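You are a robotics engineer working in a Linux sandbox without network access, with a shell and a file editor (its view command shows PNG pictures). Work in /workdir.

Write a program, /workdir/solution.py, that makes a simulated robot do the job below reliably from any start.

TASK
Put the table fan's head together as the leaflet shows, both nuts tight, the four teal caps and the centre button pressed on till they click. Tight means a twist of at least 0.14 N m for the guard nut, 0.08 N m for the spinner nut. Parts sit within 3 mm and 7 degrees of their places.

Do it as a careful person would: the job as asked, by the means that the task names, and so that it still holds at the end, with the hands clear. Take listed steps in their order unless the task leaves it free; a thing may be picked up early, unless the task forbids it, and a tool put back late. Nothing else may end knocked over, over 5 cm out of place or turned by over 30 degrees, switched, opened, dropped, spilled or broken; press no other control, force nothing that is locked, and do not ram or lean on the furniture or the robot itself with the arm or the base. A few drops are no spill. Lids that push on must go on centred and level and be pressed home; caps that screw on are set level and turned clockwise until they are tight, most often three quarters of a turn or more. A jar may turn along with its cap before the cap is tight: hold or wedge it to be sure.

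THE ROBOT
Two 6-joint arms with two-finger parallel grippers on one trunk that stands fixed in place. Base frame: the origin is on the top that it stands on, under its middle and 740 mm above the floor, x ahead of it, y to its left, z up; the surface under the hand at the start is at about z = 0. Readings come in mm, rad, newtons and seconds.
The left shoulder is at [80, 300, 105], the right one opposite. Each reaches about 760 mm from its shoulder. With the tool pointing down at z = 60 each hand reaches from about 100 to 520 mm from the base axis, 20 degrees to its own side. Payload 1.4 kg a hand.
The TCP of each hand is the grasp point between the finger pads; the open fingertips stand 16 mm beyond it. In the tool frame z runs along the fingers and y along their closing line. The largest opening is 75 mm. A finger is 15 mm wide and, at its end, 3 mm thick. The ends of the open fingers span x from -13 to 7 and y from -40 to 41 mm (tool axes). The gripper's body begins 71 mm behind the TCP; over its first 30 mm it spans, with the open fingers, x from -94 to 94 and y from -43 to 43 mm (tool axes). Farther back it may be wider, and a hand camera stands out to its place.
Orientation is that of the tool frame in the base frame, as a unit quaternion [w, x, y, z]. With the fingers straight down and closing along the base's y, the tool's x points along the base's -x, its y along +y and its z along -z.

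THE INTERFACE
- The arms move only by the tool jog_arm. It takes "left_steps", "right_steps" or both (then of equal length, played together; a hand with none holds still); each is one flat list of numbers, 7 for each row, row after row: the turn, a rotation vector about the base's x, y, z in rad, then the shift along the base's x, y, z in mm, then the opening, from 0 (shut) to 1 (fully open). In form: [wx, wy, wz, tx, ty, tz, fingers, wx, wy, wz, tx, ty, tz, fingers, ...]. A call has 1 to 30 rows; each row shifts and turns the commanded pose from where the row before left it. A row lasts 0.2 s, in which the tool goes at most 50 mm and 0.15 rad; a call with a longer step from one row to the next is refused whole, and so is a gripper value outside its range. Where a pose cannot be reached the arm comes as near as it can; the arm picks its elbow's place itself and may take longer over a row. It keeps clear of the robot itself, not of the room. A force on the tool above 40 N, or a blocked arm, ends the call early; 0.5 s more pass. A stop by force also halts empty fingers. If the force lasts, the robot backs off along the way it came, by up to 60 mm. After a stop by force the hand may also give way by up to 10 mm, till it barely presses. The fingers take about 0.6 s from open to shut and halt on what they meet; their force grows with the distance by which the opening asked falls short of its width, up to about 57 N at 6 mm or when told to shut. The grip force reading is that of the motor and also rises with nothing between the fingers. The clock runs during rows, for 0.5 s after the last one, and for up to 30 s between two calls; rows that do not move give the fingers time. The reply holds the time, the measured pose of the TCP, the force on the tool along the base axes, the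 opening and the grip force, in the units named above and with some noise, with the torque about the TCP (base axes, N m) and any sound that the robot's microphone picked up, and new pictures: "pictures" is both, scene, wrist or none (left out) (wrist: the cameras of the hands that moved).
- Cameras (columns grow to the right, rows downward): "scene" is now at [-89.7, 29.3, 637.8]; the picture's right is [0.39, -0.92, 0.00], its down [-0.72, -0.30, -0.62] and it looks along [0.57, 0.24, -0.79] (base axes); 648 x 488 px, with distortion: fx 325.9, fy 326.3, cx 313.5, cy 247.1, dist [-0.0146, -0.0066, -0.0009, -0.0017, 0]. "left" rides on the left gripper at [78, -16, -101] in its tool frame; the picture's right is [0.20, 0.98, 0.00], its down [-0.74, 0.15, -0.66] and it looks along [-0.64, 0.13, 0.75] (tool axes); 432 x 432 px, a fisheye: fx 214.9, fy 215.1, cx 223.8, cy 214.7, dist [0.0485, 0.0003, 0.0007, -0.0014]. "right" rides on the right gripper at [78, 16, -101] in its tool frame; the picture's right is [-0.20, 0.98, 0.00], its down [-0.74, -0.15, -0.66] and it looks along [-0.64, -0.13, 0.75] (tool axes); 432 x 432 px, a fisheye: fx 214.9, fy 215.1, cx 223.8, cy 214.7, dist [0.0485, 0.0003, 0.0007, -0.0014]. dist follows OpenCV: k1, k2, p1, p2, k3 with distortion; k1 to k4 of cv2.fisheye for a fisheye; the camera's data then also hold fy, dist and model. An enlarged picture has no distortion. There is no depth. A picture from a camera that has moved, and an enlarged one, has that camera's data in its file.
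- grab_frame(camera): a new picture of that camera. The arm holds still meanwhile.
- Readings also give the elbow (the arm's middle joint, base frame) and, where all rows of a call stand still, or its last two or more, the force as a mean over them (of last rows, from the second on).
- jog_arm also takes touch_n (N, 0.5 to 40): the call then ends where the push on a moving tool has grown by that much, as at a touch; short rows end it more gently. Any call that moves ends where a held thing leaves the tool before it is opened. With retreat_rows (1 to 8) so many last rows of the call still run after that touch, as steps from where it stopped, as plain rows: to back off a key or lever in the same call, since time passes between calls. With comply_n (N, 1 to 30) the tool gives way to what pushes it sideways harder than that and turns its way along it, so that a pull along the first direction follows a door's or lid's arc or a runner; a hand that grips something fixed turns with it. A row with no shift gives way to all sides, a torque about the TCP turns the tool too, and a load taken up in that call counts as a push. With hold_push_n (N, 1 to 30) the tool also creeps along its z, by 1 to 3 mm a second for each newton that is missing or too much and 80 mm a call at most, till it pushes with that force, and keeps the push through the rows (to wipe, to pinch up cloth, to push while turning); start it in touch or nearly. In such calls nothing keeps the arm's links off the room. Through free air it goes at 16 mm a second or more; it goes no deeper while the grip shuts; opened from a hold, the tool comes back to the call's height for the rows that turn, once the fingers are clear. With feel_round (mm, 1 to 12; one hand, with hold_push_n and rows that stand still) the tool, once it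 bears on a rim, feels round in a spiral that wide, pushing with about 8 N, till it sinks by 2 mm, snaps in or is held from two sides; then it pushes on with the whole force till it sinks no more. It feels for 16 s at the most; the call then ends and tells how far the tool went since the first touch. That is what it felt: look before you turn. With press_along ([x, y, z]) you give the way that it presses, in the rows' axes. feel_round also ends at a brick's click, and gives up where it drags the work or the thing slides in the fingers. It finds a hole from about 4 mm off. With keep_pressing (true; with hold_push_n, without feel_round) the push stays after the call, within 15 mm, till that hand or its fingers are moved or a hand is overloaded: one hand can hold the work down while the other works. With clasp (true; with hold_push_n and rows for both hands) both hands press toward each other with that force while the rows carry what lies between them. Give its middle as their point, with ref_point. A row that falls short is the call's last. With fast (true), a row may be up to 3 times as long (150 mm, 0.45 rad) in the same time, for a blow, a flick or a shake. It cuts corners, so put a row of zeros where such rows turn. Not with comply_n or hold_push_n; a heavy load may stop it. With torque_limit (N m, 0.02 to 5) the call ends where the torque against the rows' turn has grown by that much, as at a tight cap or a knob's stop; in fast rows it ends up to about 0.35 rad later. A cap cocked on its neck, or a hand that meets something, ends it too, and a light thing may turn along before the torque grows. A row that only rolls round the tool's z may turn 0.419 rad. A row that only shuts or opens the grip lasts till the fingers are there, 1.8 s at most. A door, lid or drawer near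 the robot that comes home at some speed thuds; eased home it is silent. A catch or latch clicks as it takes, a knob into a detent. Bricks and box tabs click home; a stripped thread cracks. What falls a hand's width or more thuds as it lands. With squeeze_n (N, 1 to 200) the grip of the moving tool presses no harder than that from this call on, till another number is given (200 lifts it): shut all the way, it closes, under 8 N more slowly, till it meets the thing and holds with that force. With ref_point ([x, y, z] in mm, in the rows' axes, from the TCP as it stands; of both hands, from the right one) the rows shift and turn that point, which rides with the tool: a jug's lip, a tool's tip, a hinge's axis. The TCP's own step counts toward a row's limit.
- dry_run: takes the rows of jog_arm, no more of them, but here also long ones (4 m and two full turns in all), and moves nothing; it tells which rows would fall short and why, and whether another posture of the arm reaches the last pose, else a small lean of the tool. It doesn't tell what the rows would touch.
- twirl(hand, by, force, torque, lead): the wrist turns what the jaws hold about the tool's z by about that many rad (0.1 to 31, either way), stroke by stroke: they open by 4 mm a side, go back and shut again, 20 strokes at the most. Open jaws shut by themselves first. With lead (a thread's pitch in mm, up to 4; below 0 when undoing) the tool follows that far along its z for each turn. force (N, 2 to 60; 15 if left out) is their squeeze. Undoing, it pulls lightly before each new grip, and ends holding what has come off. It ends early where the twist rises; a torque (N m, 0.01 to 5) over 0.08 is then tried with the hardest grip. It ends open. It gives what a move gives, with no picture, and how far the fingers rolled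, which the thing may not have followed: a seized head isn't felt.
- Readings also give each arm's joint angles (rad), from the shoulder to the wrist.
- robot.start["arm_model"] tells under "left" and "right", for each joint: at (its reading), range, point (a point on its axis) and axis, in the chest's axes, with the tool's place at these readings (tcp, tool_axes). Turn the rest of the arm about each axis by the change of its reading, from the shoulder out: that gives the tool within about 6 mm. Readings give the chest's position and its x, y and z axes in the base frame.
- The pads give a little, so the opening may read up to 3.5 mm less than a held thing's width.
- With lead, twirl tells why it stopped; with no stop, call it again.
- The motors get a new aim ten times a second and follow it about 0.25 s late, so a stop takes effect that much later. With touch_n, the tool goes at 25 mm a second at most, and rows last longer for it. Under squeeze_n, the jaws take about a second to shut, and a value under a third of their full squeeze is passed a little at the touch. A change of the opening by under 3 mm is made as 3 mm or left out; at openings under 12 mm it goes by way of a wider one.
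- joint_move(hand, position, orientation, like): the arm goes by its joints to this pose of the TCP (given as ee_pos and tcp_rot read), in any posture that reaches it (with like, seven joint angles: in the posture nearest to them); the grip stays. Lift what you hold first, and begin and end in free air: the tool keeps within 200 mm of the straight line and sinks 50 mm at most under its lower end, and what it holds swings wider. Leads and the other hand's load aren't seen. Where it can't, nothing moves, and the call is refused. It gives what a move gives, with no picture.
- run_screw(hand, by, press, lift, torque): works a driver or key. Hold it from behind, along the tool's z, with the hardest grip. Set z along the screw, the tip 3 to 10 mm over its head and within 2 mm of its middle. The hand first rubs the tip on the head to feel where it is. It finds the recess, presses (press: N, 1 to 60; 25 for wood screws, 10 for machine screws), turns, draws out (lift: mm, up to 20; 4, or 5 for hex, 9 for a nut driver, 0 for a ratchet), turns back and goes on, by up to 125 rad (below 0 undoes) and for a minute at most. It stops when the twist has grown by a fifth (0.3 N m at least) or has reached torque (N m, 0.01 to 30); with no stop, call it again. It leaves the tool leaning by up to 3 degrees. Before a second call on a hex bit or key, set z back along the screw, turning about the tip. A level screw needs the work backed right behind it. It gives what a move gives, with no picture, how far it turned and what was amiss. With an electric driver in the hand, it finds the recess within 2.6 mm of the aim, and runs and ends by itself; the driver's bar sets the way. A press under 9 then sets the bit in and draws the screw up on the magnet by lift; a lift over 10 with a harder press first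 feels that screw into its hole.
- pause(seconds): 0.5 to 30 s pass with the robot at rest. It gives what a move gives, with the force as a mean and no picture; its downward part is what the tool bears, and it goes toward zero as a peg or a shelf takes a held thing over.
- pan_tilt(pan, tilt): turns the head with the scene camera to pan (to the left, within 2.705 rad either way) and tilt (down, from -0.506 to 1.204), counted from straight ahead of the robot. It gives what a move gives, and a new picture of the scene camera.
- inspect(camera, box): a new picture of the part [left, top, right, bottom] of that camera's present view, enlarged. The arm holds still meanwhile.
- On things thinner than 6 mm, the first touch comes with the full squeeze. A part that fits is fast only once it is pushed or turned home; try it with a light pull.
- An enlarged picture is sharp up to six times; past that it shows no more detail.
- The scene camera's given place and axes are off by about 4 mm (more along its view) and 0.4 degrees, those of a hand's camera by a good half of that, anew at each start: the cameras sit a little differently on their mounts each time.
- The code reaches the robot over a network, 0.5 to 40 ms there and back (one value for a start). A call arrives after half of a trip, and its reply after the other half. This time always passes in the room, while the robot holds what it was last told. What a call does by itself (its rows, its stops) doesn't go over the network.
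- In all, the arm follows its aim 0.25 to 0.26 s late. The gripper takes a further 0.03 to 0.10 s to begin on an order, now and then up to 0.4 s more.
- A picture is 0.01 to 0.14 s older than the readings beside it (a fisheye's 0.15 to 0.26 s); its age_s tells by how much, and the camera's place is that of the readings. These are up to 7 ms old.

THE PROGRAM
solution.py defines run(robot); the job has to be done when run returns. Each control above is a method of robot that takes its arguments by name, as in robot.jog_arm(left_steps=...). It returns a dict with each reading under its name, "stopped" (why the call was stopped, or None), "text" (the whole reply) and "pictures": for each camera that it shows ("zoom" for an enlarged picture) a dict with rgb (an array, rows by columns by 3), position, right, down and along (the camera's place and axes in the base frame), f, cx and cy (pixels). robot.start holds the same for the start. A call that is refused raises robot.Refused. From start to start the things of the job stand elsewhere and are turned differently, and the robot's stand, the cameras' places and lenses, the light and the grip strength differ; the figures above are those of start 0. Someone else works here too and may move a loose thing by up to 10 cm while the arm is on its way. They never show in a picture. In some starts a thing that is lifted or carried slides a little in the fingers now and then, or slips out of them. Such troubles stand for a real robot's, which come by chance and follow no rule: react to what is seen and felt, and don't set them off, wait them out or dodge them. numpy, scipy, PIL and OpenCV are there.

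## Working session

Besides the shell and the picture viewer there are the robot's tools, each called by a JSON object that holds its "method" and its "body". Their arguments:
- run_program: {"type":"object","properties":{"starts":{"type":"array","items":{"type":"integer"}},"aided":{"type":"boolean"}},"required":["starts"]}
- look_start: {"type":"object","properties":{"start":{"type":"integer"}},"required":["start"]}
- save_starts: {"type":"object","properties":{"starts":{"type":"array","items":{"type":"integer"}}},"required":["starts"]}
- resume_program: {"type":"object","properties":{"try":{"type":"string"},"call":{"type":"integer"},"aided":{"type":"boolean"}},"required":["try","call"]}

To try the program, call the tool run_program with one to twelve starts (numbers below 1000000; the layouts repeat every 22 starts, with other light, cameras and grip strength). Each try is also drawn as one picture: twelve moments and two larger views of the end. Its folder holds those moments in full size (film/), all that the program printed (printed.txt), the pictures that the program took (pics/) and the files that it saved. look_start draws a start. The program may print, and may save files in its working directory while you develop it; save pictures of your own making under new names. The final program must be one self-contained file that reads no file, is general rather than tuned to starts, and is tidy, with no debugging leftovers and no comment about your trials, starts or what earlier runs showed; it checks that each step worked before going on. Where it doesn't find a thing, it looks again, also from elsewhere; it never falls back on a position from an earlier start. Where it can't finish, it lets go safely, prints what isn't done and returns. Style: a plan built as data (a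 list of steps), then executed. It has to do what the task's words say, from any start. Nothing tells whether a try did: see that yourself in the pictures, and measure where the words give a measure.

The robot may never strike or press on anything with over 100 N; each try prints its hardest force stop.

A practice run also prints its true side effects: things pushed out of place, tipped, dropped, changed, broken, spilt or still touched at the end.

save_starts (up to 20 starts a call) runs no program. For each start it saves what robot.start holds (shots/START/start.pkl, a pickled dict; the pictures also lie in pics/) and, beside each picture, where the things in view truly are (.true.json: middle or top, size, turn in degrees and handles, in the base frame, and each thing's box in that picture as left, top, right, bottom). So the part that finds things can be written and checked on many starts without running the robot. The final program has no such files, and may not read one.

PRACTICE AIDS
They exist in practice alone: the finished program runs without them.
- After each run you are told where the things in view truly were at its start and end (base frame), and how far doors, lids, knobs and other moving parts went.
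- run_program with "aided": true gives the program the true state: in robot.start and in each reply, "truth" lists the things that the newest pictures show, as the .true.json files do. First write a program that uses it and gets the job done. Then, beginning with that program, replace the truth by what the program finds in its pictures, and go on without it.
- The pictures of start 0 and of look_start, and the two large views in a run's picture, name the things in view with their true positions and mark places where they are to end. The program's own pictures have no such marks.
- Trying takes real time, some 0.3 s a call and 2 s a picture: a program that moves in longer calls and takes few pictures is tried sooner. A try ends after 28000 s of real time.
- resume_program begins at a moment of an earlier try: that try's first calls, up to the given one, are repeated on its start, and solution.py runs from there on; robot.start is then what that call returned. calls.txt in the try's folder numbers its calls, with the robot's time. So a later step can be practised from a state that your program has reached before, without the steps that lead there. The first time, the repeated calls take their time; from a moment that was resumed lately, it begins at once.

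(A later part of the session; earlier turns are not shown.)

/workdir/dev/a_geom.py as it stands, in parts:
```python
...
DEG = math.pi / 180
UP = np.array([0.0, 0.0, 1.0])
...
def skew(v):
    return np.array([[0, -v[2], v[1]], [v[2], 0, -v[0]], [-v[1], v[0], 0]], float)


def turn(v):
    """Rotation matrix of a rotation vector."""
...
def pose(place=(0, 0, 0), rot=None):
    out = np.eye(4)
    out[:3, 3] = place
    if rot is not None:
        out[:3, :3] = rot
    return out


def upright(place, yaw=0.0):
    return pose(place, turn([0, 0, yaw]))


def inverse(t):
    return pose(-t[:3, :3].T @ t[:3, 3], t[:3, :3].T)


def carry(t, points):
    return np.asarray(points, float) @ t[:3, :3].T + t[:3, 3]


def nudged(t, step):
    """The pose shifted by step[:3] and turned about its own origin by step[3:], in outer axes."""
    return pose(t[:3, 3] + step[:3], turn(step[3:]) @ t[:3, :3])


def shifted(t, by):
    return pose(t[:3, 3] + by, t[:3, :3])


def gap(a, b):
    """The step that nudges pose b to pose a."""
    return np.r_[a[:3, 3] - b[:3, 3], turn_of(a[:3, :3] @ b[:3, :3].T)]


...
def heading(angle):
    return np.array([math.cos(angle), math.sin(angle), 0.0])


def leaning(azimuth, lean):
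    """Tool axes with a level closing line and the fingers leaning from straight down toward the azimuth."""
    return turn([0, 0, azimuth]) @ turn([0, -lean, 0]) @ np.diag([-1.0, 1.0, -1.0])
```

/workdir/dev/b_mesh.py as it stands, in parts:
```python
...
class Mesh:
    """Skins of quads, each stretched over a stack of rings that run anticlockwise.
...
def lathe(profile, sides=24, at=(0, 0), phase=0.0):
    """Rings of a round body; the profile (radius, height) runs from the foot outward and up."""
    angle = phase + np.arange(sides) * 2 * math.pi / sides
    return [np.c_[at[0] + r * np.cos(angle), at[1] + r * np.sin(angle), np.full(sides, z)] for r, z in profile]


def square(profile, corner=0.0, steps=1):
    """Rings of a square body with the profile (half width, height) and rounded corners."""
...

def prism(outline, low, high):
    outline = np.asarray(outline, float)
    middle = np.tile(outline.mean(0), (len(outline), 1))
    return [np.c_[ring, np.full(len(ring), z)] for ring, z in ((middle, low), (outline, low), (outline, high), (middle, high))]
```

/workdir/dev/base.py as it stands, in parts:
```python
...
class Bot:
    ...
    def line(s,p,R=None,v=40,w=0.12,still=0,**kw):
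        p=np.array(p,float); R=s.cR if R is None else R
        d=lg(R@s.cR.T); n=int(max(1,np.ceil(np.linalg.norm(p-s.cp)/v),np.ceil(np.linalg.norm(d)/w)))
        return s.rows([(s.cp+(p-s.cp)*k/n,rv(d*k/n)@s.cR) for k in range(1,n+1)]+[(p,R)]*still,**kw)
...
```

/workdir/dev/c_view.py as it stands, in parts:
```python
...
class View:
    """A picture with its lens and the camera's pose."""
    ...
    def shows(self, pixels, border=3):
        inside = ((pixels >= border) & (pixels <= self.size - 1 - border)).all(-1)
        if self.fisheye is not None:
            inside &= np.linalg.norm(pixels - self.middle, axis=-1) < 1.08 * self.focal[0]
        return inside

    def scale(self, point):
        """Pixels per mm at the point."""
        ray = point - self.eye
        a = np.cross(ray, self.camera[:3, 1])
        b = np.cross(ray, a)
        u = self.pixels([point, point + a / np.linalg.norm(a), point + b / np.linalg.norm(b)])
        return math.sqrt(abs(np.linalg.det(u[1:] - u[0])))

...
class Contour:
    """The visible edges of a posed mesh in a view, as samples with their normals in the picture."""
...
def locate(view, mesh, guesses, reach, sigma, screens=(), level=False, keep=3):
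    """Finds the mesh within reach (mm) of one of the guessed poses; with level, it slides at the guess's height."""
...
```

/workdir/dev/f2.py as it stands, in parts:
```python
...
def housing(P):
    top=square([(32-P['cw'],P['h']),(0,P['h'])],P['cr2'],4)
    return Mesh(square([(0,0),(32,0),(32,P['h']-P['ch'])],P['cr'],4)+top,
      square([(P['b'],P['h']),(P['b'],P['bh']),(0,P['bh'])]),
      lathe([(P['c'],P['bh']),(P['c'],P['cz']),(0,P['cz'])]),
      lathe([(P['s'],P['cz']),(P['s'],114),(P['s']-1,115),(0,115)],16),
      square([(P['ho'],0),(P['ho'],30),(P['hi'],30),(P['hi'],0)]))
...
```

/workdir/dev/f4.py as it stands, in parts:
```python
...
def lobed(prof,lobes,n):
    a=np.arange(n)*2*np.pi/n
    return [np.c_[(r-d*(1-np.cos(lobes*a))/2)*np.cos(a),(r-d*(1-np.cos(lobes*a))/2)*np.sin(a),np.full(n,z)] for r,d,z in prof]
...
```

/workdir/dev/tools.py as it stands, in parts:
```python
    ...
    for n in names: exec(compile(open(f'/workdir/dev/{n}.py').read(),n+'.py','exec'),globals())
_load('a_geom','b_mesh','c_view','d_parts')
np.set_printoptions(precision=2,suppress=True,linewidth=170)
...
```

```bash
cd /workdir; cat > dev/d_parts.py <<'E'


# ---------------------------------------------------------------- the parts, each about the middle of its foot

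WHITE, BLACK = (1, 1, 1), (-1, -1, -1)
PIN_CIRCLE = 91.0
PIN_PLACES = [PIN_CIRCLE * heading((k + 0.5) * math.pi / 2) for k in range(4)]
BLADE = np.array([(14.1, -4.9, 3.0), (39.4, -17.5, 1.4), (54.2, -16.5, 2.4), (63.4, -6.4, 4.8), (66.1, 12.7, 8.5),
                  (59.9, 29.9, 12.6), (48.7, 41.0, 15.5), (38.4, 41.7, 16.8), (29.4, 32.2, 15.8), (21.3, 17.8, 13.5),
                  (12.8, 8.6, 11.1)])


def housing_mesh():
    body = square([(0, 0), (32, 0), (32, 59)], 11.7, 4) + square([(29.5, 62), (0, 62)], 11.5, 4)
    return Mesh(body, square([(12, 62), (12, 64.5), (0, 64.5)]), lathe([(10, 64.5), (10, 77), (0, 77)]),
                lathe([(3, 77), (3, 114), (2, 115), (0, 115)], 16), square([(44.5, 0), (44.5, 30), (32.3, 30), (32.3, 0)]))


def rear_guard_mesh():
    rim = lathe([(27, 0), (27, 3)])
    hole = [np.c_[12.4 * ring[:, :2] / np.abs(ring[:, :2]).max(1, keepdims=True), ring[:, 2]] for ring in rim]
    pins = [lathe([(0, 31), (8, 31), (8, 34), (3, 34), (3, 47), (2, 48), (0, 48)], 16, at) for at in PIN_PLACES]
    return Mesh(lathe([(79, 24), (81, 24), (81, 34), (79, 34), (79, 24)], 32), [hole[0], *rim, hole[1], hole[0]], *pins, tone=WHITE)


def front_guard_mesh():
    hub = lathe([(6.2, 33), (22, 33), (22, 41), (21, 42), (7.2, 42), (6.2, 41), (6.2, 33)])
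    eyes = [lathe([(3.4, 0), (8, 0), (8, 3), (3.4, 3), (3.4, 0)], 16, at) for at in PIN_PLACES]
    return Mesh(lathe([(79, 0), (81, 0), (81, 10), (79, 10), (79, 0)], 32), hub, *eyes, tone=WHITE)


def propeller_mesh():
    middle, thick = np.tile(BLADE.mean(0), (len(BLADE), 1)), 1.6 * UP
    blades = [[carry(upright((0, 0, 0), k * 120 * DEG), ring) for ring in (middle - thick, BLADE - thick, BLADE, middle)]
              for k in range(3)]
    return Mesh(lathe([(3.2, 0), (15, 0), (15, 19.2), (14.2, 20), (3.2, 20), (3.2, 0)]), *blades, tone=(-1, 0, 1))


def finger_mesh(width):
    """Both fingers in the tool's frame, from sections (z, least and greatest x, inner and outer y)."""
    sections = [(-58, -95, 7.5, 2.9, 2.9), (-58, -95, 7.5, 2.9, 25), (-38, -59, 7.5, 1.6, 16.9), (-27.5, -40.2, 7.5, 1.0, 12.7),
                (-12, -27.7, 7.5, 0, 6.4), (15, -6, 7.5, 0, 1.7), (16, -4.6, 6.7, 0.1, 1.2), (16, 0, 0, 1, 1)]
    rings = np.array([[(x0, y0, z), (x1, y0, z), (x1, y1, z), (x0, y1, z)] for z, x0, x1, y0, y1 in sections]) + [0, width / 2, 0]
    return Mesh(rings, rings[:, ::-1] * [1, -1, 1], tone=BLACK)


class Kind:
    """A sort of part. Its bulk is a list of upright rings (x, y, inner and outer radius, foot, top); it looks alike
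    again after a turn by period."""

    def __init__(self, name, mesh, bulk, period=None):
        self.name, self.mesh, self.bulk, self.period = name, mesh, np.array(bulk, float), period
        self.height = self.bulk[:, 5].max()
        self.radius = (np.hypot(*self.bulk[:, :2].T) + self.bulk[:, 3]).max()


HOUSING = Kind("housing", housing_mesh(),
               [(0, 0, 0, 45, 0, 30), *[(x, y, 0, 15, 0, 30) for x in (-33, 33) for y in (-33, 33)], (0, 0, 0, 41, 0, 62),
                (0, 0, 0, 10, 0, 77), (0, 0, 0, 3, 0, 115)], 90 * DEG)
REAR_GUARD = Kind("rear guard", rear_guard_mesh(),
                  [(0, 0, 0, 45, 0, 4), (0, 0, 45, 62, 2, 10), (0, 0, 62, 74, 7, 19), (0, 0, 74, 82, 14, 34),
                   *[(*at[:2], 0, 8, 30, 34) for at in PIN_PLACES], *[(*at[:2], 0, 3, 34, 48) for at in PIN_PLACES]], 90 * DEG)
FRONT_GUARD = Kind("front guard", front_guard_mesh(),
                   [(0, 0, 0, 22, 33, 42), (0, 0, 22, 45, 30, 37), (0, 0, 45, 62, 24, 34), (0, 0, 62, 74, 14, 28),
                    (0, 0, 74, 82, 0, 20), *[(*at[:2], 0, 8, 0, 3) for at in PIN_PLACES]], 90 * DEG)
PROPELLER = Kind("propeller", propeller_mesh(),
                 [(0, 0, 0, 15, 0, 20), *[(*carry(upright((0, 0, 0), k * 120 * DEG), (x, y, 0))[:2], 0, r, 0, top)
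                                         for k in range(3) for x, y, r, top in ((45, 25, 18, 17), (48, 0, 19, 10), (22, 5, 11, 13))]],
                 120 * DEG)
GUARD_NUT = Kind("guard nut", Mesh(lobed([(10.6, 0, 0), (20, 1.4, 0), (20, 1.4, 11.1), (19.1, 1.4, 12), (10.6, 0, 12), (10.6, 0, 0)]),
                                   tone=(1, 0.3, 1)), [(0, 0, 10, 20, 0, 12)], 36 * DEG)
SPINNER_NUT = Kind("spinner nut", Mesh(lobed([(0, 0, 0), (13, 1, 0), (13, 1, 8.8), (12.4, 0, 8.81), (12.4, 0, 12.9), (8.4, 0, 17), (0, 0, 17)]),
                                       tone=(1, 0, -1)), [(0, 0, 0, 13, 0, 17)], 36 * DEG)
SPACER = Kind("spacer", Mesh(lathe([(3.3, 0), (7.5, 0), (7.5, 10), (4.1, 10), (3.3, 9.2), (3.3, 0)]), tone=BLACK), [(0, 0, 0, 7.5, 0, 10)])
CAP = Kind("cap", Mesh(lathe([(0, 0), (7.5, 0), (7.5, 13), (6.5, 14), (0, 14)]), tone=(-1, 0.5, 0.5)), [(0, 0, 0, 7.5, 0, 14)])
BUTTON = Kind("button", Mesh(lathe([(0, 0), (6, 0), (6, 5.4), (17, 5.4), (17, 12), (15, 14), (0, 14)], 32), tone=(1, 0.5, -1)),
              [(0, 0, 0, 17, 0, 14)])
E
python - <<'E'
s=open('/workdir/dev/b_mesh.py').read()
i=s.index('def prism')
s=s[:i]+'''def lobed(profile, lobes=10, sides=60):
    """Rings of a knurled body with the profile (radius, depth of the grooves, height)."""
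    angle = np.arange(sides) * 2 * math.pi / sides
    groove = (1 - np.cos(lobes * angle)) / 2
    return [np.c_[(r - depth * groove) * np.cos(angle), (r - depth * groove) * np.sin(angle), np.full(sides, z)]
            for r, depth, z in profile]
'''
open('/workdir/dev/b_mesh.py','w').write(s)
E
cat > dev/e_arm.py <<'E'


# ---------------------------------------------------------------- the arm

class Arm:
    """The left arm's kinematics as read and as they truly are.

    fix holds what the readings miss: the joints' offsets, their sag under gravity, and the seats of the base and the hand.
    """

    SPREAD = np.r_[[0.05] * 6, [1e-6, 0.003, 0.003, 0.02, 0.02, 1e-6], [15] * 3, [0.04] * 3, [3] * 3, [0.008] * 3]
    LINK_MASSES = (0, 1.47, 0.98, 0.47, 0.4, 0.8)

    def __init__(self, start):
        model = start["arm_model"]["left"]
        chest = pose(start["chest position"], rotation_of(start["chest axes"]))
        self.moving = [k for k, (low, high) in enumerate(model["range"]) if high > low]
        self.home, self.limits = np.array(model["at"])[self.moving], np.array(model["range"])[self.moving]
        self.pivots = carry(chest, np.array(model["point"])[self.moving])
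        self.axes = np.array(model["axis"])[self.moving] @ chest[:3, :3].T
        self.axes /= np.linalg.norm(self.axes, axis=1, keepdims=True)
        self.tool = chest @ pose(model["tcp"], rotation_of(model["tool_axes"]))
        self.twists = np.zeros((6, 4, 4))
        for twist, axis, pivot in zip(self.twists, self.axes, self.pivots):
            twist[:3, :3], twist[:3, 3] = skew(axis), np.cross(pivot, axis)
        self.twists_twice = self.twists @ self.twists
        p = self.pivots
        self.mass_centres = np.array([p[0], (p[1] + p[2]) / 2, (p[2] + p[3]) / 2, (p[3] + p[4]) / 2,
                                      p[5] + 20 * self.axes[5], p[5] - 45 * self.axes[5]])
        self.fix, self.base_seat, self.hand_seat, self.sightings = np.zeros(24), np.eye(4), np.eye(4), []

    def links(self, joints):
        """How each link has moved from its home, and the joints' axes and pivots."""
        angle = (joints - self.home)[:, None, None]
        links = np.eye(4) + np.sin(angle) * self.twists + (1 - np.cos(angle)) * self.twists_twice
        for k in range(1, 6):
            links[k] = links[k - 1] @ links[k]
        turns = links[:, :3, :3]
        return links, (turns @ self.axes[..., None])[..., 0], (turns @ self.pivots[..., None])[..., 0] + links[:, :3, 3]

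    def read_pose(self, joints):
        return self.links(joints)[0][5] @ self.tool

    def loads(self, joints):
        """The torque of gravity about each joint, in N m."""
        links, axes, pivots = self.links(joints)
        centres = (links[:, :3, :3] @ self.mass_centres[..., None])[..., 0] + links[:, :3, 3]
        weights = 9.81e-3 * np.array(self.LINK_MASSES)
        levers = np.cumsum((weights[:, None] * centres)[::-1], 0)[::-1] - np.cumsum(weights[::-1])[::-1, None] * pivots
        return axes[:, 1] * levers[:, 0] - axes[:, 0] * levers[:, 1]

    def bend(self, joints):
        return self.fix[:6] + self.fix[6:12] * self.loads(joints)

    def true_pose(self, joints, read=None):
        """Where the tool truly is; read is its pose reading, which is finer than the joints' own."""
        bent = self.read_pose(joints + self.bend(joints))
        if read is not None:
            bent = bent @ inverse(self.read_pose(joints)) @ read
        return self.base_seat @ bent @ self.hand_seat

    def solve(self, goal, joints, margin=0.0):
        """The joint readings near the given ones that truly put the tool at the goal, or None."""
        aim = inverse(self.base_seat) @ goal @ inverse(self.hand_seat)
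        low, high = self.limits.T
        bend, lever = self.bend(joints), np.array([1, 1, 1, 200, 200, 200])
        for attempt in range(30):
            links, axes, pivots = self.links(joints + bend)
            here = links[5] @ self.tool
            miss = gap(aim, here) * lever
            if miss @ miss < 4e-4:
                bend, before = self.bend(joints), bend
                joints = joints + before - bend
                return joints if self.room(joints) >= margin else None
            slope = np.c_[np.cross(axes, here[:3, 3] - pivots), axes] * lever
            step = np.linalg.solve(slope @ slope.T + (1 + 0.02 * miss @ miss) * np.eye(6), slope @ miss)
            joints, before = np.clip(joints + step * min(1, 0.5 / np.abs(step).max()), low, high), joints
            if attempt > 3 and np.abs(joints - before).max() < 1e-4 * math.sqrt(miss @ miss):
                break
        return None

    def room(self, joints):
        return min((joints - self.limits[:, 0]).min(), (self.limits[:, 1] - joints).min())

    def bearing(self, point):
        return math.atan2(point[1] - self.pivots[0, 1], point[0] - self.pivots[0, 0])

    def learn(self, joints, read, fit, known, axes=range(6)):
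        """Refines fix by the sighting of a thing whose pose is known in the given ones of its six axes."""
        axes = list(axes)
        spread = np.linalg.inv(fit.information + np.diag([1e-3] * 3 + [10.0] * 3)) + np.diag([0.5] * 3 + [0.002] * 3) ** 2
        weight = np.linalg.inv(np.linalg.cholesky(spread[np.ix_(axes, axes)])) @ np.eye(6)[axes]
        self.sightings.append((joints, read, inverse(self.true_pose(joints, read)) @ fit.at, known, weight))
        for _ in range(3):
            normal, pull = np.diag(self.SPREAD ** -2.0), -self.fix / self.SPREAD ** 2
            for joints, read, seen, known, weight in self.sightings:
                tool = self.true_pose(joints, read)
                thing = tool @ seen
                _, axes, pivots = self.links(joints + self.bend(joints))
                axes, pivots = axes @ self.base_seat[:3, :3].T, carry(self.base_seat, pivots)
                by_joint = np.c_[np.cross(axes, thing[:3, 3] - pivots), axes].T
                by_base = seat_slope(np.eye(3), thing[:3, 3] - self.base_seat[:3, 3])
                by_hand = seat_slope(tool[:3, :3], thing[:3, 3] - tool[:3, 3])
                slope = weight @ np.c_[by_joint, by_joint * self.loads(joints), by_base, by_hand]
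                miss = weight @ gap(known, thing)
                trust = 1 / (1 + miss @ miss / 25) if len(self.sightings) > 6 else 1.0
                normal, pull = normal + trust * slope.T @ slope, pull + trust * slope.T @ miss
            self.fix = self.fix + np.linalg.solve(normal, pull)
            self.base_seat, self.hand_seat = nudged(np.eye(4), self.fix[12:18]), nudged(np.eye(4), self.fix[18:])


def seat_slope(axes, lever):
    """How a pose at the end of the lever follows small shifts and turns along the axes."""
    return np.block([[axes, -skew(lever) @ axes], [np.zeros((3, 3)), axes]])
E
cat >> dev/a_geom.py <<'E'


def rotation_of(axes):
    """The rotation nearest to the one whose x, y and z axes are listed."""
    return Rotation.from_matrix(np.array(axes, float).T).as_matrix()
E
cat > dev/f_hand.py <<'E'


# ---------------------------------------------------------------- the hand and its camera

FULL_OPENING = 75.0


class Trouble(Exception):
    """A move or a step has not gone as it should."""


def camera_of(picture):
    return pose(picture["position"], rotation_of([picture["right"], picture["down"], picture["along"]]))


class Hand:
    """The left hand, moved and seen in true coordinates. Each move starts from the last reading."""

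    def __init__(self, robot):
        self.robot, self.arm, self.opening = robot, Arm(robot.start), FULL_OPENING
        self.note(robot.start)
        self.lens = robot.start["pictures"]["left"]
        self.mount = self.read_mount = inverse(self.read) @ camera_of(self.lens)

    def note(self, reply):
        w, x, y, z = reply["left_tcp_rot"]
        self.read = pose(reply["left_ee_pos"], Rotation.from_quat([x, y, z, w]).as_matrix())
        self.joints = np.array(reply["left_joint angles"])[self.arm.moving]
        self.force, self.moment = np.array(reply["left_force"]), np.array(reply["left_moment"])
        self.width, self.stopped, self.reply = reply["left_gripper_width"], reply["stopped"], reply

    @property
    def at(self):
        return self.arm.true_pose(self.joints, self.read)

    def here(self):
        """The joint readings, refined by the pose reading."""
        joints = self.arm.solve(self.at, self.joints, -1.0)
        return self.joints if joints is None else joints

    def rows(self, path, pace):
        """Rows for jog_arm along a path of joint readings; the tool goes at most pace mm in each."""
        poses = [self.arm.read_pose(path[0])]
        for start, end in zip(path, path[1:]):
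            count = 1
            while True:
                part = [self.arm.read_pose(start + (end - start) * k / count) for k in range(count + 1)]
                steps = np.array([gap(b, a) for a, b in zip(part, part[1:])])
                excess = max(np.linalg.norm(steps[:, :3], axis=1).max() / pace, np.linalg.norm(steps[:, 3:], axis=1).max() / 0.14)
                if excess <= 1:
                    break
                count = max(count + 1, int(count * excess))
            poses += part[1:]
        return [gap(b, a) for a, b in zip(poses, poses[1:])]

    def flat(self, rows):
        return [float(value) for row in rows for value in (*row[3:], *row[:3], self.opening / FULL_OPENING)]

    def jog(self, rows, **options):
        for first in range(0, len(rows), 30):
            self.note(self.robot.jog_arm(left_steps=self.flat(rows[first:first + 30]), **options))
            if self.stopped:
                break

    def chain(self, poses, joints=None):
        """The joint readings that lead from here through the poses, or None."""
        path = [self.here() if joints is None else joints]
        for goal in poses:
            path.append(self.arm.solve(goal, path[-1]))
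            if path[-1] is None:
                return None
        return path

    def follow(self, poses, pace=20.0, **options):
        path = self.chain(poses)
        if path is None:
            raise Trouble("a pose is out of reach")
        self.jog(self.rows(path, pace), **options)

    def glide(self, goal, pace=20.0, **options):
        """Moves along a straight line."""
        self.follow(between(self.at, goal), pace, **options)

    def settle(self, goal, across=0.6, upright=1.2, tries=4):
        """Glides to the goal and corrects till the readings are that near to it."""
        for attempt in range(tries + 1):
            miss = gap(goal, self.at)
            if math.hypot(*miss[:2]) < across and abs(miss[2]) < upright and np.linalg.norm(miss[3:]) < 0.7 * DEG:
                break
            self.glide(goal if attempt == 0 else nudged(self.at, 0.8 * miss), 8.0)
            if self.stopped:
                break

    def set_fingers(self, opening, **options):
        self.opening = min(opening, FULL_OPENING)
        self.jog([np.zeros(6)], **options)

    def view_of(self, picture):
        read = camera_of(picture) @ inverse(self.read_mount)
        view = View(picture, self.arm.true_pose(self.joints, read) @ self.mount)
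        view.joints, view.read = self.joints, read
        return view

    def frame(self):
        return self.view_of(self.robot.grab_frame(camera="left")["pictures"]["left"])

    def zoom(self, points, border=4.0):
        """An enlarged view of the points and a border (mm) around them, or None if they are out of sight."""
        wide = View(self.lens, self.at @ self.mount)
        pixels = wide.pixels(points)
        pixels = pixels[wide.shows(pixels)]
        if len(pixels) < 0.3 * len(points):
            return None
        middle = (pixels.min(0) + pixels.max(0)) / 2
        half = max(np.ptp(pixels, axis=0).max() / 2 + border * wide.scale(np.mean(points, 0)), 30)
        box = np.clip(np.r_[middle - half, middle + half], 0, np.tile(wide.size - 1, 2))
        return self.view_of(self.robot.inspect(camera="left", box=[float(edge) for edge in box])["pictures"]["zoom"])

    def fingers(self):
        return finger_mesh(self.width), self.at


def between(start, goal, length=12.0, angle=0.1):
    """Poses along the straight line from start (left out) to goal."""
    step = gap(goal, start)
    count = math.ceil(max(np.linalg.norm(step[:3]) / length, np.linalg.norm(step[3:]) / angle, 1e-6))
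    return [nudged(start, step * k / count) for k in range(1, count + 1)]
E
sed -i "s/_load('a_geom','b_mesh','c_view','d_parts')/_load('a_geom','b_mesh','c_view','d_parts','e_arm','f_hand')/" dev/tools.py
cat > dev/t1.py <<'E'
import sys,time; sys.path.insert(0,'/workdir/dev')
from tools import *
for run in ('008_start2','008_start7'):
    obs,O,st,_=pickle.load(open(f'/workdir/runs/{run}/obs.pkl','rb')); A=Arm(st)
    T0=inverse(A.read_pose(obs[0][1]))@obs[0][2]
    k=np.array([1]*3+[1/DEG]*3); t=time.time()
    for i,(n,q,g,rel,I,_) in enumerate(obs):
        read=g@inverse(T0); f=Fit(A.true_pose(q,read)@T0@rel,I,1,1)
        print(n[:4],gap(f.at,O[n])*k)
        if n=='housing' and i not in(3,5,7,9,11,12,13,14,15,16,17,18,19): A.learn(q,read,f,O[n])
    print(time.time()-t,A.fix[:12]/DEG,A.fix[12:]*np.tile(k,2))
t=time.time()
for i in range(100): q=A.solve(pose([510,100,150],leaning(-.4,.6)),A.home)
print(time.time()-t,q,gap(A.true_pose(q),pose([510,100,150],leaning(-.4,.6))))
t=time.time()
for i in range(100): q=A.solve(pose([510,100,150],leaning(-.4,.1)),A.home)
print(time.time()-t,q)
E
python dev/t1.py
```

```text
hous [-31.69  -4.32 -11.64  -0.11   4.92  -6.03]
hous [ 6.89  6.51  1.27  0.34 -0.13 -0.09]
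hous [-2.01  0.44 -0.5   0.17  0.14  0.07]
hous [ 0.4   1.37  0.17 -0.07 -0.03  0.1 ]
hous [-0.57  1.2   0.04 -0.24  0.11 -0.04]
hous [-0.05 -0.6  -0.09 -0.02  0.01 -0.05]
hous [ 1.75 -1.7   1.59 -0.04 -0.06 -0.15]
hous [ 0.54  0.67 -0.24 -0.03  0.01  0.13]
hous [ 0.45  1.22 -0.4  -0.03  0.09  0.23]
hous [-0.25 -0.56 -0.12 -0.04 -0.03 -0.05]
hous [-0.63  0.22  0.48  0.24 -0.02 -0.13]
hous [-0.01  0.16 -0.49 -0.11  0.01  0.07]
hous [ 0.05 -0.02 -0.29 -0.06  0.06  0.03]
hous [ 0.21 -0.57  0.2  -0.26 -0.08 -0.12]
hous [-0.3  -0.01 -0.4   0.05  0.06  0.14]
hous [-0.21  0.86 -0.29 -0.04  0.25  0.06]
hous [-0.83 -0.03  0.06  0.02 -0.03  0.09]
hous [ 1.18 -0.34  0.03 -0.04  0.01  0.23]
hous [ 0.55  0.86  0.34  0.05 -0.1  -0.03]
hous [-1.09  0.02 -0.21 -0.25  0.04  0.07]
rear [ 0.94  2.07 -0.16  0.06 -0.13  0.14]
rear [ 0.26  0.26 -0.3   0.12 -0.11 -0.03]
rear [ 0.58  1.49 -0.23  0.18 -0.18 -0.01]
rear [ 0.73 -0.33 -0.78  0.13 -0.12 -0.02]
fron [-0.38 -1.45  1.33 -0.18 -0.08  0.01]
fron [-0.44 -1.39  0.51 -0.42  0.39 -0.03]
fron [ 0.15 -1.54  1.04 -0.5   0.22 -0.09]
fron [-1.18 -2.03  0.8  -0.23  0.3  -0.17]
fron [ 0.77 -0.92  1.29 -0.22  0.13  0.16]
0.038594722747802734 [ 1.18 -0.35 -1.37 -4.3   3.35  5.28  0.    0.04  0.14  0.13 -0.01 -0.  ] [-15.11  -3.85   0.52  -0.18  -0.17   1.01  -0.8   -2.13   1.22   0.26   0.17  -0.1 ]
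hous [-4.59 -3.27 -1.04  0.38 -0.4  -2.14]
hous [ 2.35  1.56  1.04 -0.18 -0.1   0.13]
hous [ 0.46 -1.01  0.26  0.06 -0.06  0.08]
hous [ 0.13  1.08 -0.01 -0.02 -0.01  0.14]
hous [-0.98  0.72  0.39 -0.22  0.04 -0.02]
hous [-0.43 -1.09  0.02 -0.01  0.02 -0.09]
hous [ 0.34  0.08  0.93  0.08 -0.18  0.09]
hous [-0.13  0.22 -0.39 -0.07  0.1   0.05]
hous [ 0.31  0.71 -0.91 -0.05  0.07  0.2 ]
hous [-0.6  -0.88  0.05 -0.01  0.02 -0.13]
hous [-0.19 -0.09  0.56  0.08  0.14  0.05]
hous [ 0.04  0.02  0.06 -0.11 -0.01  0.04]
hous [ 0.12 -0.95 -0.45 -0.06  0.04  0.03]
hous [-0.51 -1.1   0.5  -0.14 -0.04 -0.15]
hous [-0.21 -0.15  0.04  0.03  0.05  0.06]
hous [-0.3   0.51 -0.75 -0.16  0.05  0.15]
hous [ 0.14 -0.83  0.31 -0.01  0.11 -0.05]
hous [-0.23  0.16  0.2   0.02  0.21  0.1 ]
hous [ 0.27 -0.72 -0.   -0.02 -0.13 -0.03]
hous [-0.16 -0.3  -0.07 -0.14 -0.02  0.05]
rear [ 0.31  2.38 -0.73  0.11  0.02  0.11]
rear [-1.13  0.14 -0.89  0.09  0.03 -0.12]
rear [-0.93  1.56  0.27  0.17 -0.08 -0.02]
rear [-1.41  0.25 -0.13  0.18 -0.11 -0.07]
fron [-1.38 -1.38  1.07 -0.23  0.12 -0.55]
fron [-1.69 -1.89  0.79 -0.24  0.5  -0.51]
fron [-0.93 -2.06  1.4  -0.43  0.33 -0.41]
fron [-2.49 -2.79  1.15 -0.16  0.4  -0.61]
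fron [-1.38 -1.78  1.47 -0.1   0.41 -0.45]
0.03580141067504883 [-0.    0.91 -1.12  0.07  0.    1.9   0.    0.01  0.1   0.32  0.05 -0.  ] [-1.09  1.37  0.83  0.28 -0.51  0.17 -1.01  1.53  2.    0.05  0.04 -0.07]
0.051648855209350586 [ 0.42  0.48  1.2   0.86  1.58 -0.01] [-0.01  0.01 -0.01  0.    0.    0.  ]
0.26155591011047363 None
```

```bash
cd /workdir; sed -i 's/\[15\] \* 3, \[0.04\] \* 3, \[3\] \* 3/40, 40, 25, 0.02, 0.02, 0.15, [3] * 3/' dev/e_arm.py; grep -n SPREAD dev/e_arm.py | head -1
cat > dev/g_room.py <<'E'


# ---------------------------------------------------------------- room for the hand

BOARD = 11.0
TIP = np.array([7.5, 0.0, 16.0])


class Part:
    """A thing on the board and where it was last seen."""

    def __init__(self, kind, at):
        self.kind, self.at = kind, at

    @property
    def place(self):
        return self.at[:3, 3]

    @property
    def screen(self):
        return self.kind.mesh, self.at

    def rings(self):
        rings = self.kind.bulk.copy()
        feet = carry(self.at, rings[:, [0, 1, 4]])
        rings[:, 5] += feet[:, 2] - rings[:, 4]
        rings[:, [0, 1, 4]] = feet
        return rings


def rings_of(parts):
    return np.vstack([part.rings() for part in parts] + [[(0, 0, 0, 0, -1e3, -1e3)]])


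def clearance(points, rings, enough=30.0):
    """The least distance from the points to the rings, up to enough."""
    low, high = points.min(0) - enough, points.max(0) + enough
    rings = rings[(rings[:, :2] + rings[:, 3:4] > low[:2]).all(1) & (rings[:, :2] - rings[:, 3:4] < high[:2]).all(1) & (rings[:, 5] > low[2])]
    points = points[points[:, 2] < rings[:, 5].max(initial=-1e3) + enough]
    if not len(points):
        return enough
    off = np.hypot(points[:, :1] - rings[:, 0], points[:, 1:2] - rings[:, 1])
    beside = np.maximum(np.maximum(rings[:, 2] - off, off - rings[:, 3]), 0)
    above = np.maximum(np.maximum(rings[:, 4] - points[:, 2:], points[:, 2:] - rings[:, 5]), 0)
    return min(enough, math.sqrt((beside ** 2 + above ** 2).min()))


def strewn(corners, pitch):
    """Points over a quad, at most pitch apart."""
    a, b, c, d = corners
    u, v = (np.linspace(0, 1, 2 + int(max(np.linalg.norm(p), np.linalg.norm(q)) / pitch))
            for p, q in ((b - a, c - d), (d - a, c - b)))
    u, v = (grid.reshape(-1, 1) for grid in np.meshgrid(u, v))
    return (a * (1 - u) + b * u) * (1 - v) + (d * (1 - u) + c * u) * v


def skin(mesh, pitch):
    points = np.vstack([strewn(corners, pitch) for corners in mesh.points[mesh.quads]])
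    return points[np.unique(np.rint(points * 2 / pitch), axis=0, return_index=True)[1]]


def block(low, high):
    (x0, y0, z0), (x1, y1, z1) = low, high
    outline = np.array([(x0, y0), (x1, y0), (x1, y1), (x0, y1)], float)
    middle = np.tile(outline.mean(0), (4, 1))
    return [np.c_[ring, np.full(4, z)] for ring, z in ((middle, z0), (outline, z0), (outline, z1), (middle, z1))]


class HandBulk:
    """Points over the hand, in the tool's frame."""

    def __init__(self):
        camera = [carry(pose((84, -18, -110), turn([0, -42 * DEG, 0])), ring) for ring in block((-13, -14, -13), (13, 14, 13))]
        body = Mesh(block((-95, -45, -95), (10, 45, -62)), lathe([(30, -150), (30, -95)], 12, (-44, 0)),
                    lathe([(0, -215), (45, -215), (45, -150)], 12, (-44, 0)), block((-16, -22, -128), (70, 4, -108)), camera)
        self.body, self.fingers = skin(body, 14.0), skin(finger_mesh(0.02), 7.0)

    def points(self, opening):
        return np.vstack([self.body, self.fingers + np.sign(self.fingers[:, 1:2]) * [0, opening / 2, 0]])


def gripping(point, azimuth, lean):
    """The tool's pose with the lowest corners of its fingertips to both sides of the point."""
    axes = leaning(azimuth, lean)
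    return pose(point - axes @ TIP, axes)


def stance_of(tool):
    """The azimuth and the lean of a tool."""
    azimuth = math.atan2(-tool[0, 1], tool[1, 1])
    return azimuth, math.atan2(tool[:3, 2] @ heading(azimuth), -tool[2, 2])
E
cat > dev/h_bench.py <<'E'


# ---------------------------------------------------------------- looking and moving among the parts

RESTING = (6, 6, 1.5, 0.01, 0.01, 0.3)


class Bench:
    """The hand among the parts."""

    def __init__(self, robot):
        self.robot, self.hand, self.bulk = robot, Hand(robot), HandBulk()
        self.arm, self.parts, self.held, self.in_hand = self.hand.arm, [], None, None

    def others(self, *left_out):
        return [part for part in self.parts if part is not self.held and part not in left_out]

    def moving_points(self):
        points = self.bulk.points(max(self.hand.opening, self.hand.width))
        if self.held:
            points = np.vstack([points, carry(self.in_hand, skin(self.held.kind.mesh, 9.0))])
        return points

    def room_along(self, path, points, rings):
        """The least clearance of the tool's points, from the rings and the board, on a path of joint readings."""
        least = 30.0
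        for start, end in zip(path, path[1:]):
            count = 1 + int(np.abs(end - start) @ [50, 50, 35, 20, 15, 10])
            for k in range(count + 1):
                there = carry(self.arm.true_pose(start + (end - start) * k / count), points)
                least = min(least, clearance(there, rings), there[:, 2].min() - BOARD)
        return least

    def allowed(self, path):
        """Whether the robot agrees to the path of joint readings."""
        stops = [start + (end - start) * k / 4 for start, end in zip(path, path[1:]) for k in range(4)] + [path[-1]]
        poses = [self.arm.read_pose(joints) for joints in stops]
        try:
            text = self.robot.dry_run(left_steps=self.hand.flat([gap(b, a) for a, b in zip(poses, poses[1:])]))["text"]
        except self.robot.Refused:
            return False
        return "fall short" not in text

    def raised(self, tool, joints, height):
        """Joint readings with the fingertips at least that high, leaning more or drawn back where need be."""
        tip, (azimuth, lean) = carry(tool, TIP), stance_of(tool)
        if tip[2] >= height:
            return joints
        for more, back in ((0, 0), (5, 0), (10, 0), (15, 10), (10, 30), (20, 30), (10, 60), (25, 60), (15, 100)):
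            point = np.r_[tip[:2], height] - back * heading(self.arm.bearing(tip))
            found = self.arm.solve(gripping(point, azimuth, lean + more * DEG), joints, 0.02)
            if found is not None:
                return found
        return None

    def travel(self, goal):
        """Takes the hand to the goal over whatever stands between."""
        here, there = self.hand.here(), self.arm.solve(goal, self.arm.home)
        if there is None:
            raise Trouble("a pose is out of reach")
        points, rings = self.moving_points(), rings_of(self.others())
        wanted = min(12.0, *(0.8 * self.room_along([joints, joints], points, rings) for joints in (here, there)))
        for height in (0, 60, 90, 120, 150, 175, 200, 230):
            path = [here, self.raised(self.hand.at, here, height), self.raised(goal, there, height), there]
            if all(joints is not None for joints in path) and self.room_along(path, points, rings) >= wanted and self.allowed(path):
                break
        else:
            raise Trouble("no free way for the hand")
        self.hand.jog([row for row in self.hand.rows(path, 20.0 if self.held else 35.0) if row.any()] or [np.zeros(6)])
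        if self.hand.stopped:
            raise Trouble(f"the arm was stopped: {self.hand.stopped}")

    def screens(self, *left_out):
        return [self.hand.fingers()] + [part.screen for part in self.parts if part not in left_out and part.kind.mesh]

    def sight(self, part, reach, sigma=RESTING, turns=(0,), depths=(0,), level=False, view=None):
        """Fits the part to an enlarged picture of where it is expected."""
        mesh = part.kind.mesh
        view = view or self.hand.zoom(carry(part.at, mesh.points), reach + 2)
        if view is None:
            return Fit(part.at, np.zeros((6, 6)), 0.0, 0), None
        guesses = [shifted(part.at, (part.place - view.eye) * depth) @ upright((0, 0, 0), angle) for angle in turns for depth in depths]
        fit = locate(view, mesh, guesses, reach, sigma, self.screens(part), level)
        show(view, [(mesh, fit.at)], part.kind.name, fit, self.screens(part))
        return fit, view

    def find_fingers(self):
        """Corrects the camera's mount by where the fingers show in its pictures."""
        hand = self.hand
        view = hand.zoom(carry(hand.at, [(x, y, z) for x in (-15, 7) for y in (-42, 42) for z in (-15, 16)]), 0)
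        fit = locate(view, finger_mesh(hand.width), [shifted(hand.at, (hand.at[:3, 3] - view.eye) * k) for k in (0, -0.02, 0.02)],
                     6, (3, 3, 3, 1e-3, 1e-3, 1e-3))
        show(view, [(finger_mesh(hand.width), fit.at)], "fingers", fit)
        if fit.quality > 0.4:
            hand.mount = inverse(fit.at) @ view.camera

    def calibrate(self, housing):
        """Learns the arm's errors from the housing, seen in several postures."""
        out = heading(self.arm.bearing(housing.place))
        for number, (along, beside, height, swing, lean) in enumerate(CALIBRATION_STANCES):
            point = housing.place + along * out + beside * np.cross(UP, out) + height * UP
            self.travel(gripping(point, self.arm.bearing(point) + swing * DEG, lean * DEG))
            first = len(self.arm.sightings) < 3
            fit, view = self.sight(housing, 36 if not self.arm.sightings else 16 if first else 6, (10, 10, 10, 0.1, 0.1, 0.1),
                                   depths=(0, -0.03, 0.03, -0.06, 0.06) if first else (0,))
            if fit.quality > 0.45:
                self.arm.learn(view.joints, view.read, fit, housing.at)


CALIBRATION_STANCES = [(-110, 100, 165, 0, 25), (-10, 0, 160, 0, 35), (0, 0, 145, 40, 35), (0, 0, 145, -40, 35), (0, 0, 180, 0, 50),
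                       (-45, 0, 130, 0, 18), (65, -15, 170, 15, 45), (-75, 40, 100, -30, 25), (-60, -50, 130, 35, 28)]
E
cat > dev/x_debug.py <<'E'


import os, pickle, time
np.set_printoptions(formatter={'float': lambda v: f'{v:.2f}'}, linewidth=200)
K6 = np.array([1, 1, 1, 1 / DEG, 1 / DEG, 1 / DEG])
SHOWN = [0]
def say(*a): print(*a)
def show(view, items, name, fit=None, screens=()):
    os.makedirs('dbg', exist_ok=True); SHOWN[0] += 1; k = 1.5
    im = cv2.resize((255 * (view.rgb[..., ::-1] / 255.) ** 0.75).astype(np.uint8), None, fx=k, fy=k, interpolation=cv2.INTER_CUBIC)
    for (mesh, at), col in zip(items, [(0, 0, 255), (0, 255, 255), (255, 0, 255), (255, 255, 0)] * 9):
        c = Contour(view, mesh, at, screens, 5.0)
        for u in (c.pixels + 0.5) * k - 0.5: cv2.circle(im, tuple(np.rint(u * 16).astype(int)), 13, col, -1, cv2.LINE_AA, 4)
    cv2.putText(im, f'{SHOWN[0]} {name} ' + (f'q{fit.quality:.2f} n{fit.count}' if fit else ''), (4, 18), 0, 0.6, (255, 255, 0), 2)
    cv2.imwrite(f'dbg/{SHOWN[0]:03d}.jpg', im, [1, 88])
    pickle.dump(dict(rgb=view.rgb, camera=view.camera, focal=view.focal, middle=view.middle, fisheye=view.fisheye, name=name, ats=[a for _, a in items], screens=[a for _, a in screens]), open(f'dbg/{SHOWN[0]:03d}.pkl', 'wb'))
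class Counter:
    def __init__(s, robot, n=0): s.r, s.n, s.start, s.Refused = robot, n, robot.start, robot.Refused
    def __getattr__(s, k):
        f = getattr(s.r, k)
        def g(**kw):
            s.n += 1
            return f(**kw)
        return g
KINDS = {'fan housing': HOUSING, 'rear guard': REAR_GUARD, 'front guard': FRONT_GUARD, 'fan propeller': PROPELLER, 'guard nut': GUARD_NUT,
         'spinner nut': SPINNER_NUT, 'shaft spacer': SPACER, 'guard cap': CAP, 'centre button': BUTTON}
def true_parts(truth):
    return [Part(KINDS[t['name']], upright(t['centre'][:2] + [t['foot_top_z'][0]], t['yaw'] * DEG)) for t in truth if t['name'] in KINDS]
def checkpoint(b, name):
    r = b.robot; b.robot = b.hand.robot = None
    for p in b.parts: p.kind = p.kind.name
    pickle.dump((b, r.n), open(f'ck_{name}.pkl', 'wb')); print('checkpoint', name, r.n)
    b.robot = b.hand.robot = r; rekind(b)
def rekind(b):
    names = {k.name: k for k in globals().values() if isinstance(k, Kind)}
    for p in b.parts: p.kind = names[p.kind]
def state(b, tag=''):
    h = b.hand; az, ln = stance_of(h.at)
    print(f'{tag} t{h.reply["t"]:.0f} tip', carry(h.at, TIP), f'az{az / DEG:.1f} lean{ln / DEG:.1f} w{h.width} g{h.reply["left_gripper_force"]}', 'F', h.force, 'M', h.moment, h.stopped or '', h.reply.get('sound') or '')
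E
cat > dev/x1.py <<'E'
def run(robot):
    robot = Counter(robot); b = Bench(robot); h = b.hand
    b.parts = true_parts(robot.start['truth']); P = {p.kind.name: p for p in b.parts}
    b.find_fingers(); print('mount', h.read_mount[:3, 3], h.mount[:3, 3])
    b.calibrate(P['housing']); print(b.arm.fix[:12] / DEG, b.arm.fix[12:] * np.tile(K6, 2))
    b.travel(gripping(np.array([600, 200, 100.]), 0, 40 * DEG))
    for w in (75, 45, 20):
        h.set_fingers(w); h.jog([np.zeros(6)] * 3); state(b)
        for s in (-1, 1):
            v = h.zoom(carry(h.at, [(x, s * h.width / 2, z) for x in (-20, 7) for z in (-15, 16)])); show(v, [h.fingers()], f'tip {h.width}')
    h.set_fingers(0)
    for lean, d in ((30, 0), (45, 0), (20, 0), (30, 40)):
        p = np.array([440, 260, 25.]); az = b.arm.bearing(p) + d * DEG
        b.travel(gripping(p + 15 * UP, az, lean * DEG)); h.settle(gripping(p - 8 * UP, az, lean * DEG)); state(b, 'above')
        for k in range(12 if d == 0 and lean == 30 else 4):
            h.jog([np.array([0, 0, -1.5 if lean == 30 and d == 0 else -3.5, 0, 0, 0])] + [np.zeros(6)] * 2); state(b, 'down')
        print(h.reply['text']) if d else None
        h.jog([np.array([0, 0, 10, 0, 0, 0.])] * 3); state(b, 'up')
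    h.settle(gripping(p, az, lean * DEG)); h.jog([np.array([0, 0, -3, 0, 0, 0.])] * 10, touch_n=3); state(b, 'touch'); print(h.reply['text'])
    h.jog([np.zeros(6)] * 3); state(b, 'after'); h.jog([np.array([0, 0, 10, 0, 0, 0.])] * 3); state(b, 'up')
    print({k: v for k, v in h.reply.items() if 'right' not in k and k not in ('text', 'truth')})
E
cat > dev/mk.sh <<'E'
#!/bin/sh
cd /workdir/dev; cat [a-n]_*.py x_debug.py "$@" > ../solution.py; python -c "import ast;ast.parse(open('/workdir/solution.py').read())"
E
chmod +x dev/mk.sh; dev/mk.sh x1.py
```

```text
11:    SPREAD = np.r_[[0.05] * 6, [1e-6, 0.003, 0.003, 0.02, 0.02, 1e-6], 40, 40, 25, 0.02, 0.02, 0.15, [3] * 3, [0.008] * 3]
```

{"method": "run_program", "body": {"starts": [0], "aided": true}}

```text
start 0: the program ran to its end; ended at 88 s after 99 calls; force stops 0; side effects: none; picture: runs/011_start0/film.png
truly, at the start (base frame, mm): rear guard middle [775.0, 83.0, 35.0], turned -180.0 degrees; shaft spacer middle [535.0, 260.0, 24.0], turned -180.0 degrees; fan propeller middle [642.0, 231.0, 21.0], turned 180.0 degrees; front guard middle [221.0, 73.0, 32.0], turned 77.0 degrees; guard nut middle [490.0, 205.0, 17.0], turned 180.0 degrees; spinner nut middle [357.0, 158.0, 20.0], turned -179.0 degrees; guard cap middle [386.0, 199.0, 18.0], turned -38.0 degrees; guard cap middle [357.0, 261.0, 18.0], turned -67.0 degrees; guard cap middle [420.0, 123.0, 18.0], turned 45.0 degrees; guard cap middle [345.0, 224.0, 18.0], turned 142.0 degrees; centre button middle [228.0, 245.0, 18.0], turned 93.0 degrees; fan job board middle [510.0, 145.0, 21.0], turned 180.0 degrees; fan head leaflet middle [500.0, -171.0, 133.0], turned 177.0 degrees; fan housing middle [510.0, 100.0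, 69.0], turned 180.0 degrees
truly, at the end (base frame, mm): rear guard middle [775.0, 83.0, 35.0], turned 180.0 degrees; shaft spacer middle [535.0, 260.0, 24.0], turned 180.0 degrees; fan propeller middle [642.0, 231.0, 21.0], turned 180.0 degrees; front guard middle [221.0, 73.0, 32.0], turned 77.0 degrees; guard nut middle [490.0, 205.0, 17.0], turned 180.0 degrees; spinner nut middle [357.0, 158.0, 20.0], turned -179.0 degrees; guard cap middle [386.0, 199.0, 18.0], turned -38.0 degrees; guard cap middle [357.0, 261.0, 18.0], turned -67.0 degrees; guard cap middle [420.0, 123.0, 18.0], turned 45.0 degrees; guard cap middle [345.0, 224.0, 18.0], turned 142.0 degrees; centre button middle [228.0, 245.0, 18.0], turned 93.0 degrees; fan job board middle [510.0, 145.0, 21.0], turned 180.0 degrees; fan housing middle [510.0, 100.0, 69.0], turned 180.0 degrees; fan head leaflet middle [500.0, -171.0, 133.0], turned 177.0 degrees
.25, 0.15, 0.39]
right_moment: [0.0, 0.02, -0.01]
right_gripper_width: 75.0
right_gripper_force: 0.0
right_joint angles: [0.007, 0.086, 0.0, 1.735, 1.337, 1.567, 0.0]
right_elbow: [103.0, -300.1, 368.0]
left joints allow a turn about the tool's z of: [2.967, -1.222]
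chest position: [0.0, -0.1, 104.8]
chest axes: [[1.0, 0.0, 0.0001], [0.0, 1.0, 0.0], [-0.0001, 0.0, 1.0]]
head pan, tilt: [0.396, 0.902]
up t82 tip [439.80 259.82 31.02] az34.0 lean29.6 w0.0 g43.4 F [0.40 -1.20 -0.30] M [0.00 -0.02 -0.01]  
touch t85 tip [439.03 260.69 11.85] az34.1 lean30.1 w0.0 g43.9 F [0.10 0.30 -0.10] M [0.03 0.03 0.02] stopped in row 7 (left hand): the force on the tool changed by as much as was asked; the commanded pose now lies on the row's line, as far along as the tool got 
t: 85.2
left_ee_pos: [439.6, 257.0, 28.5]
left_tcp_rot: [0.252, -0.273, 0.924, 0.089]
left_force: [0.1, 0.3, -0.1]
left_moment: [0.03, 0.03, 0.02]
left_gripper_width: 0.0
left_gripper_force: 43.9
left_joint angles: [0.209, 0.267, 0.0, 1.939, 0.553, 1.963, 0.709]
left_elbow: [147.7, 280.8, 360.0]
right_ee_pos: [307.1, -297.3, 126.2]
right_tcp_rot: [-0.007, -0.003, 1.0, 0.002]
right_force: [0.2, 0.4, -0.7]
right_moment: [0.0, -0.03, -0.01]
right_gripper_width: 75.0
right_gripper_force: 0.1
right_joint angles: [0.007, 0.086, 0.0, 1.735, 1.337, 1.567, 0.0]
right_elbow: [103.0, -300.1, 368.0]
left joints allow a turn about the tool's z of: [2.967, -1.222]
chest position: [0.0, -0.1, 104.8]
chest axes: [[1.0, 0.0, 0.0], [0.0, 1.0, 0.0], [0.0, 0.0, 1.0]]
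head pan, tilt: [0.396, 0.902]
stopped in row 7 (left hand): the force on the tool changed by as much as was asked; the commanded pose now lies on the row's line, as far along as the tool got
after t86 tip [439.03 260.69 11.85] az34.1 lean30.1 w0.0 g43.8 F [-0.60 0.30 0.90] M [0.03 0.01 -0.02]  
up t88 tip [440.08 260.51 38.54] az34.1 lean29.9 w0.0 g43.8 F [-0.30 -0.60 -0.50] M [-0.02 -0.02 0.02]  
{'stopped': None, 't': 87.5, 'left_ee_pos': [440.7, 256.9, 55.2], 'left_tcp_rot': [0.249, -0.273, 0.925, 0.091], 'left_force': [-0.3, -0.6, -0.5], 'left_moment': [-0.02, -0.02, 0.02], 'left_gripper_width': 0.0, 'left_gripper_force': 43.8, 'left_joint angles': [0.209, 0.241, 0.0, 1.861, 0.665, 1.962, 0.707], 'left_elbow': [141.0, 282.9, 361.0], "left joints allow a turn about the tool's z of": [2.967, -1.222], 'chest position': [0.0, -0.1, 104.8], 'chest axes': [[1.0, 0.0, 0.0], [0.0, 1.0, 0.0], [0.0, 0.0, 1.0]], 'head pan, tilt': [0.396, 0.902], 'pictures': {}}
```

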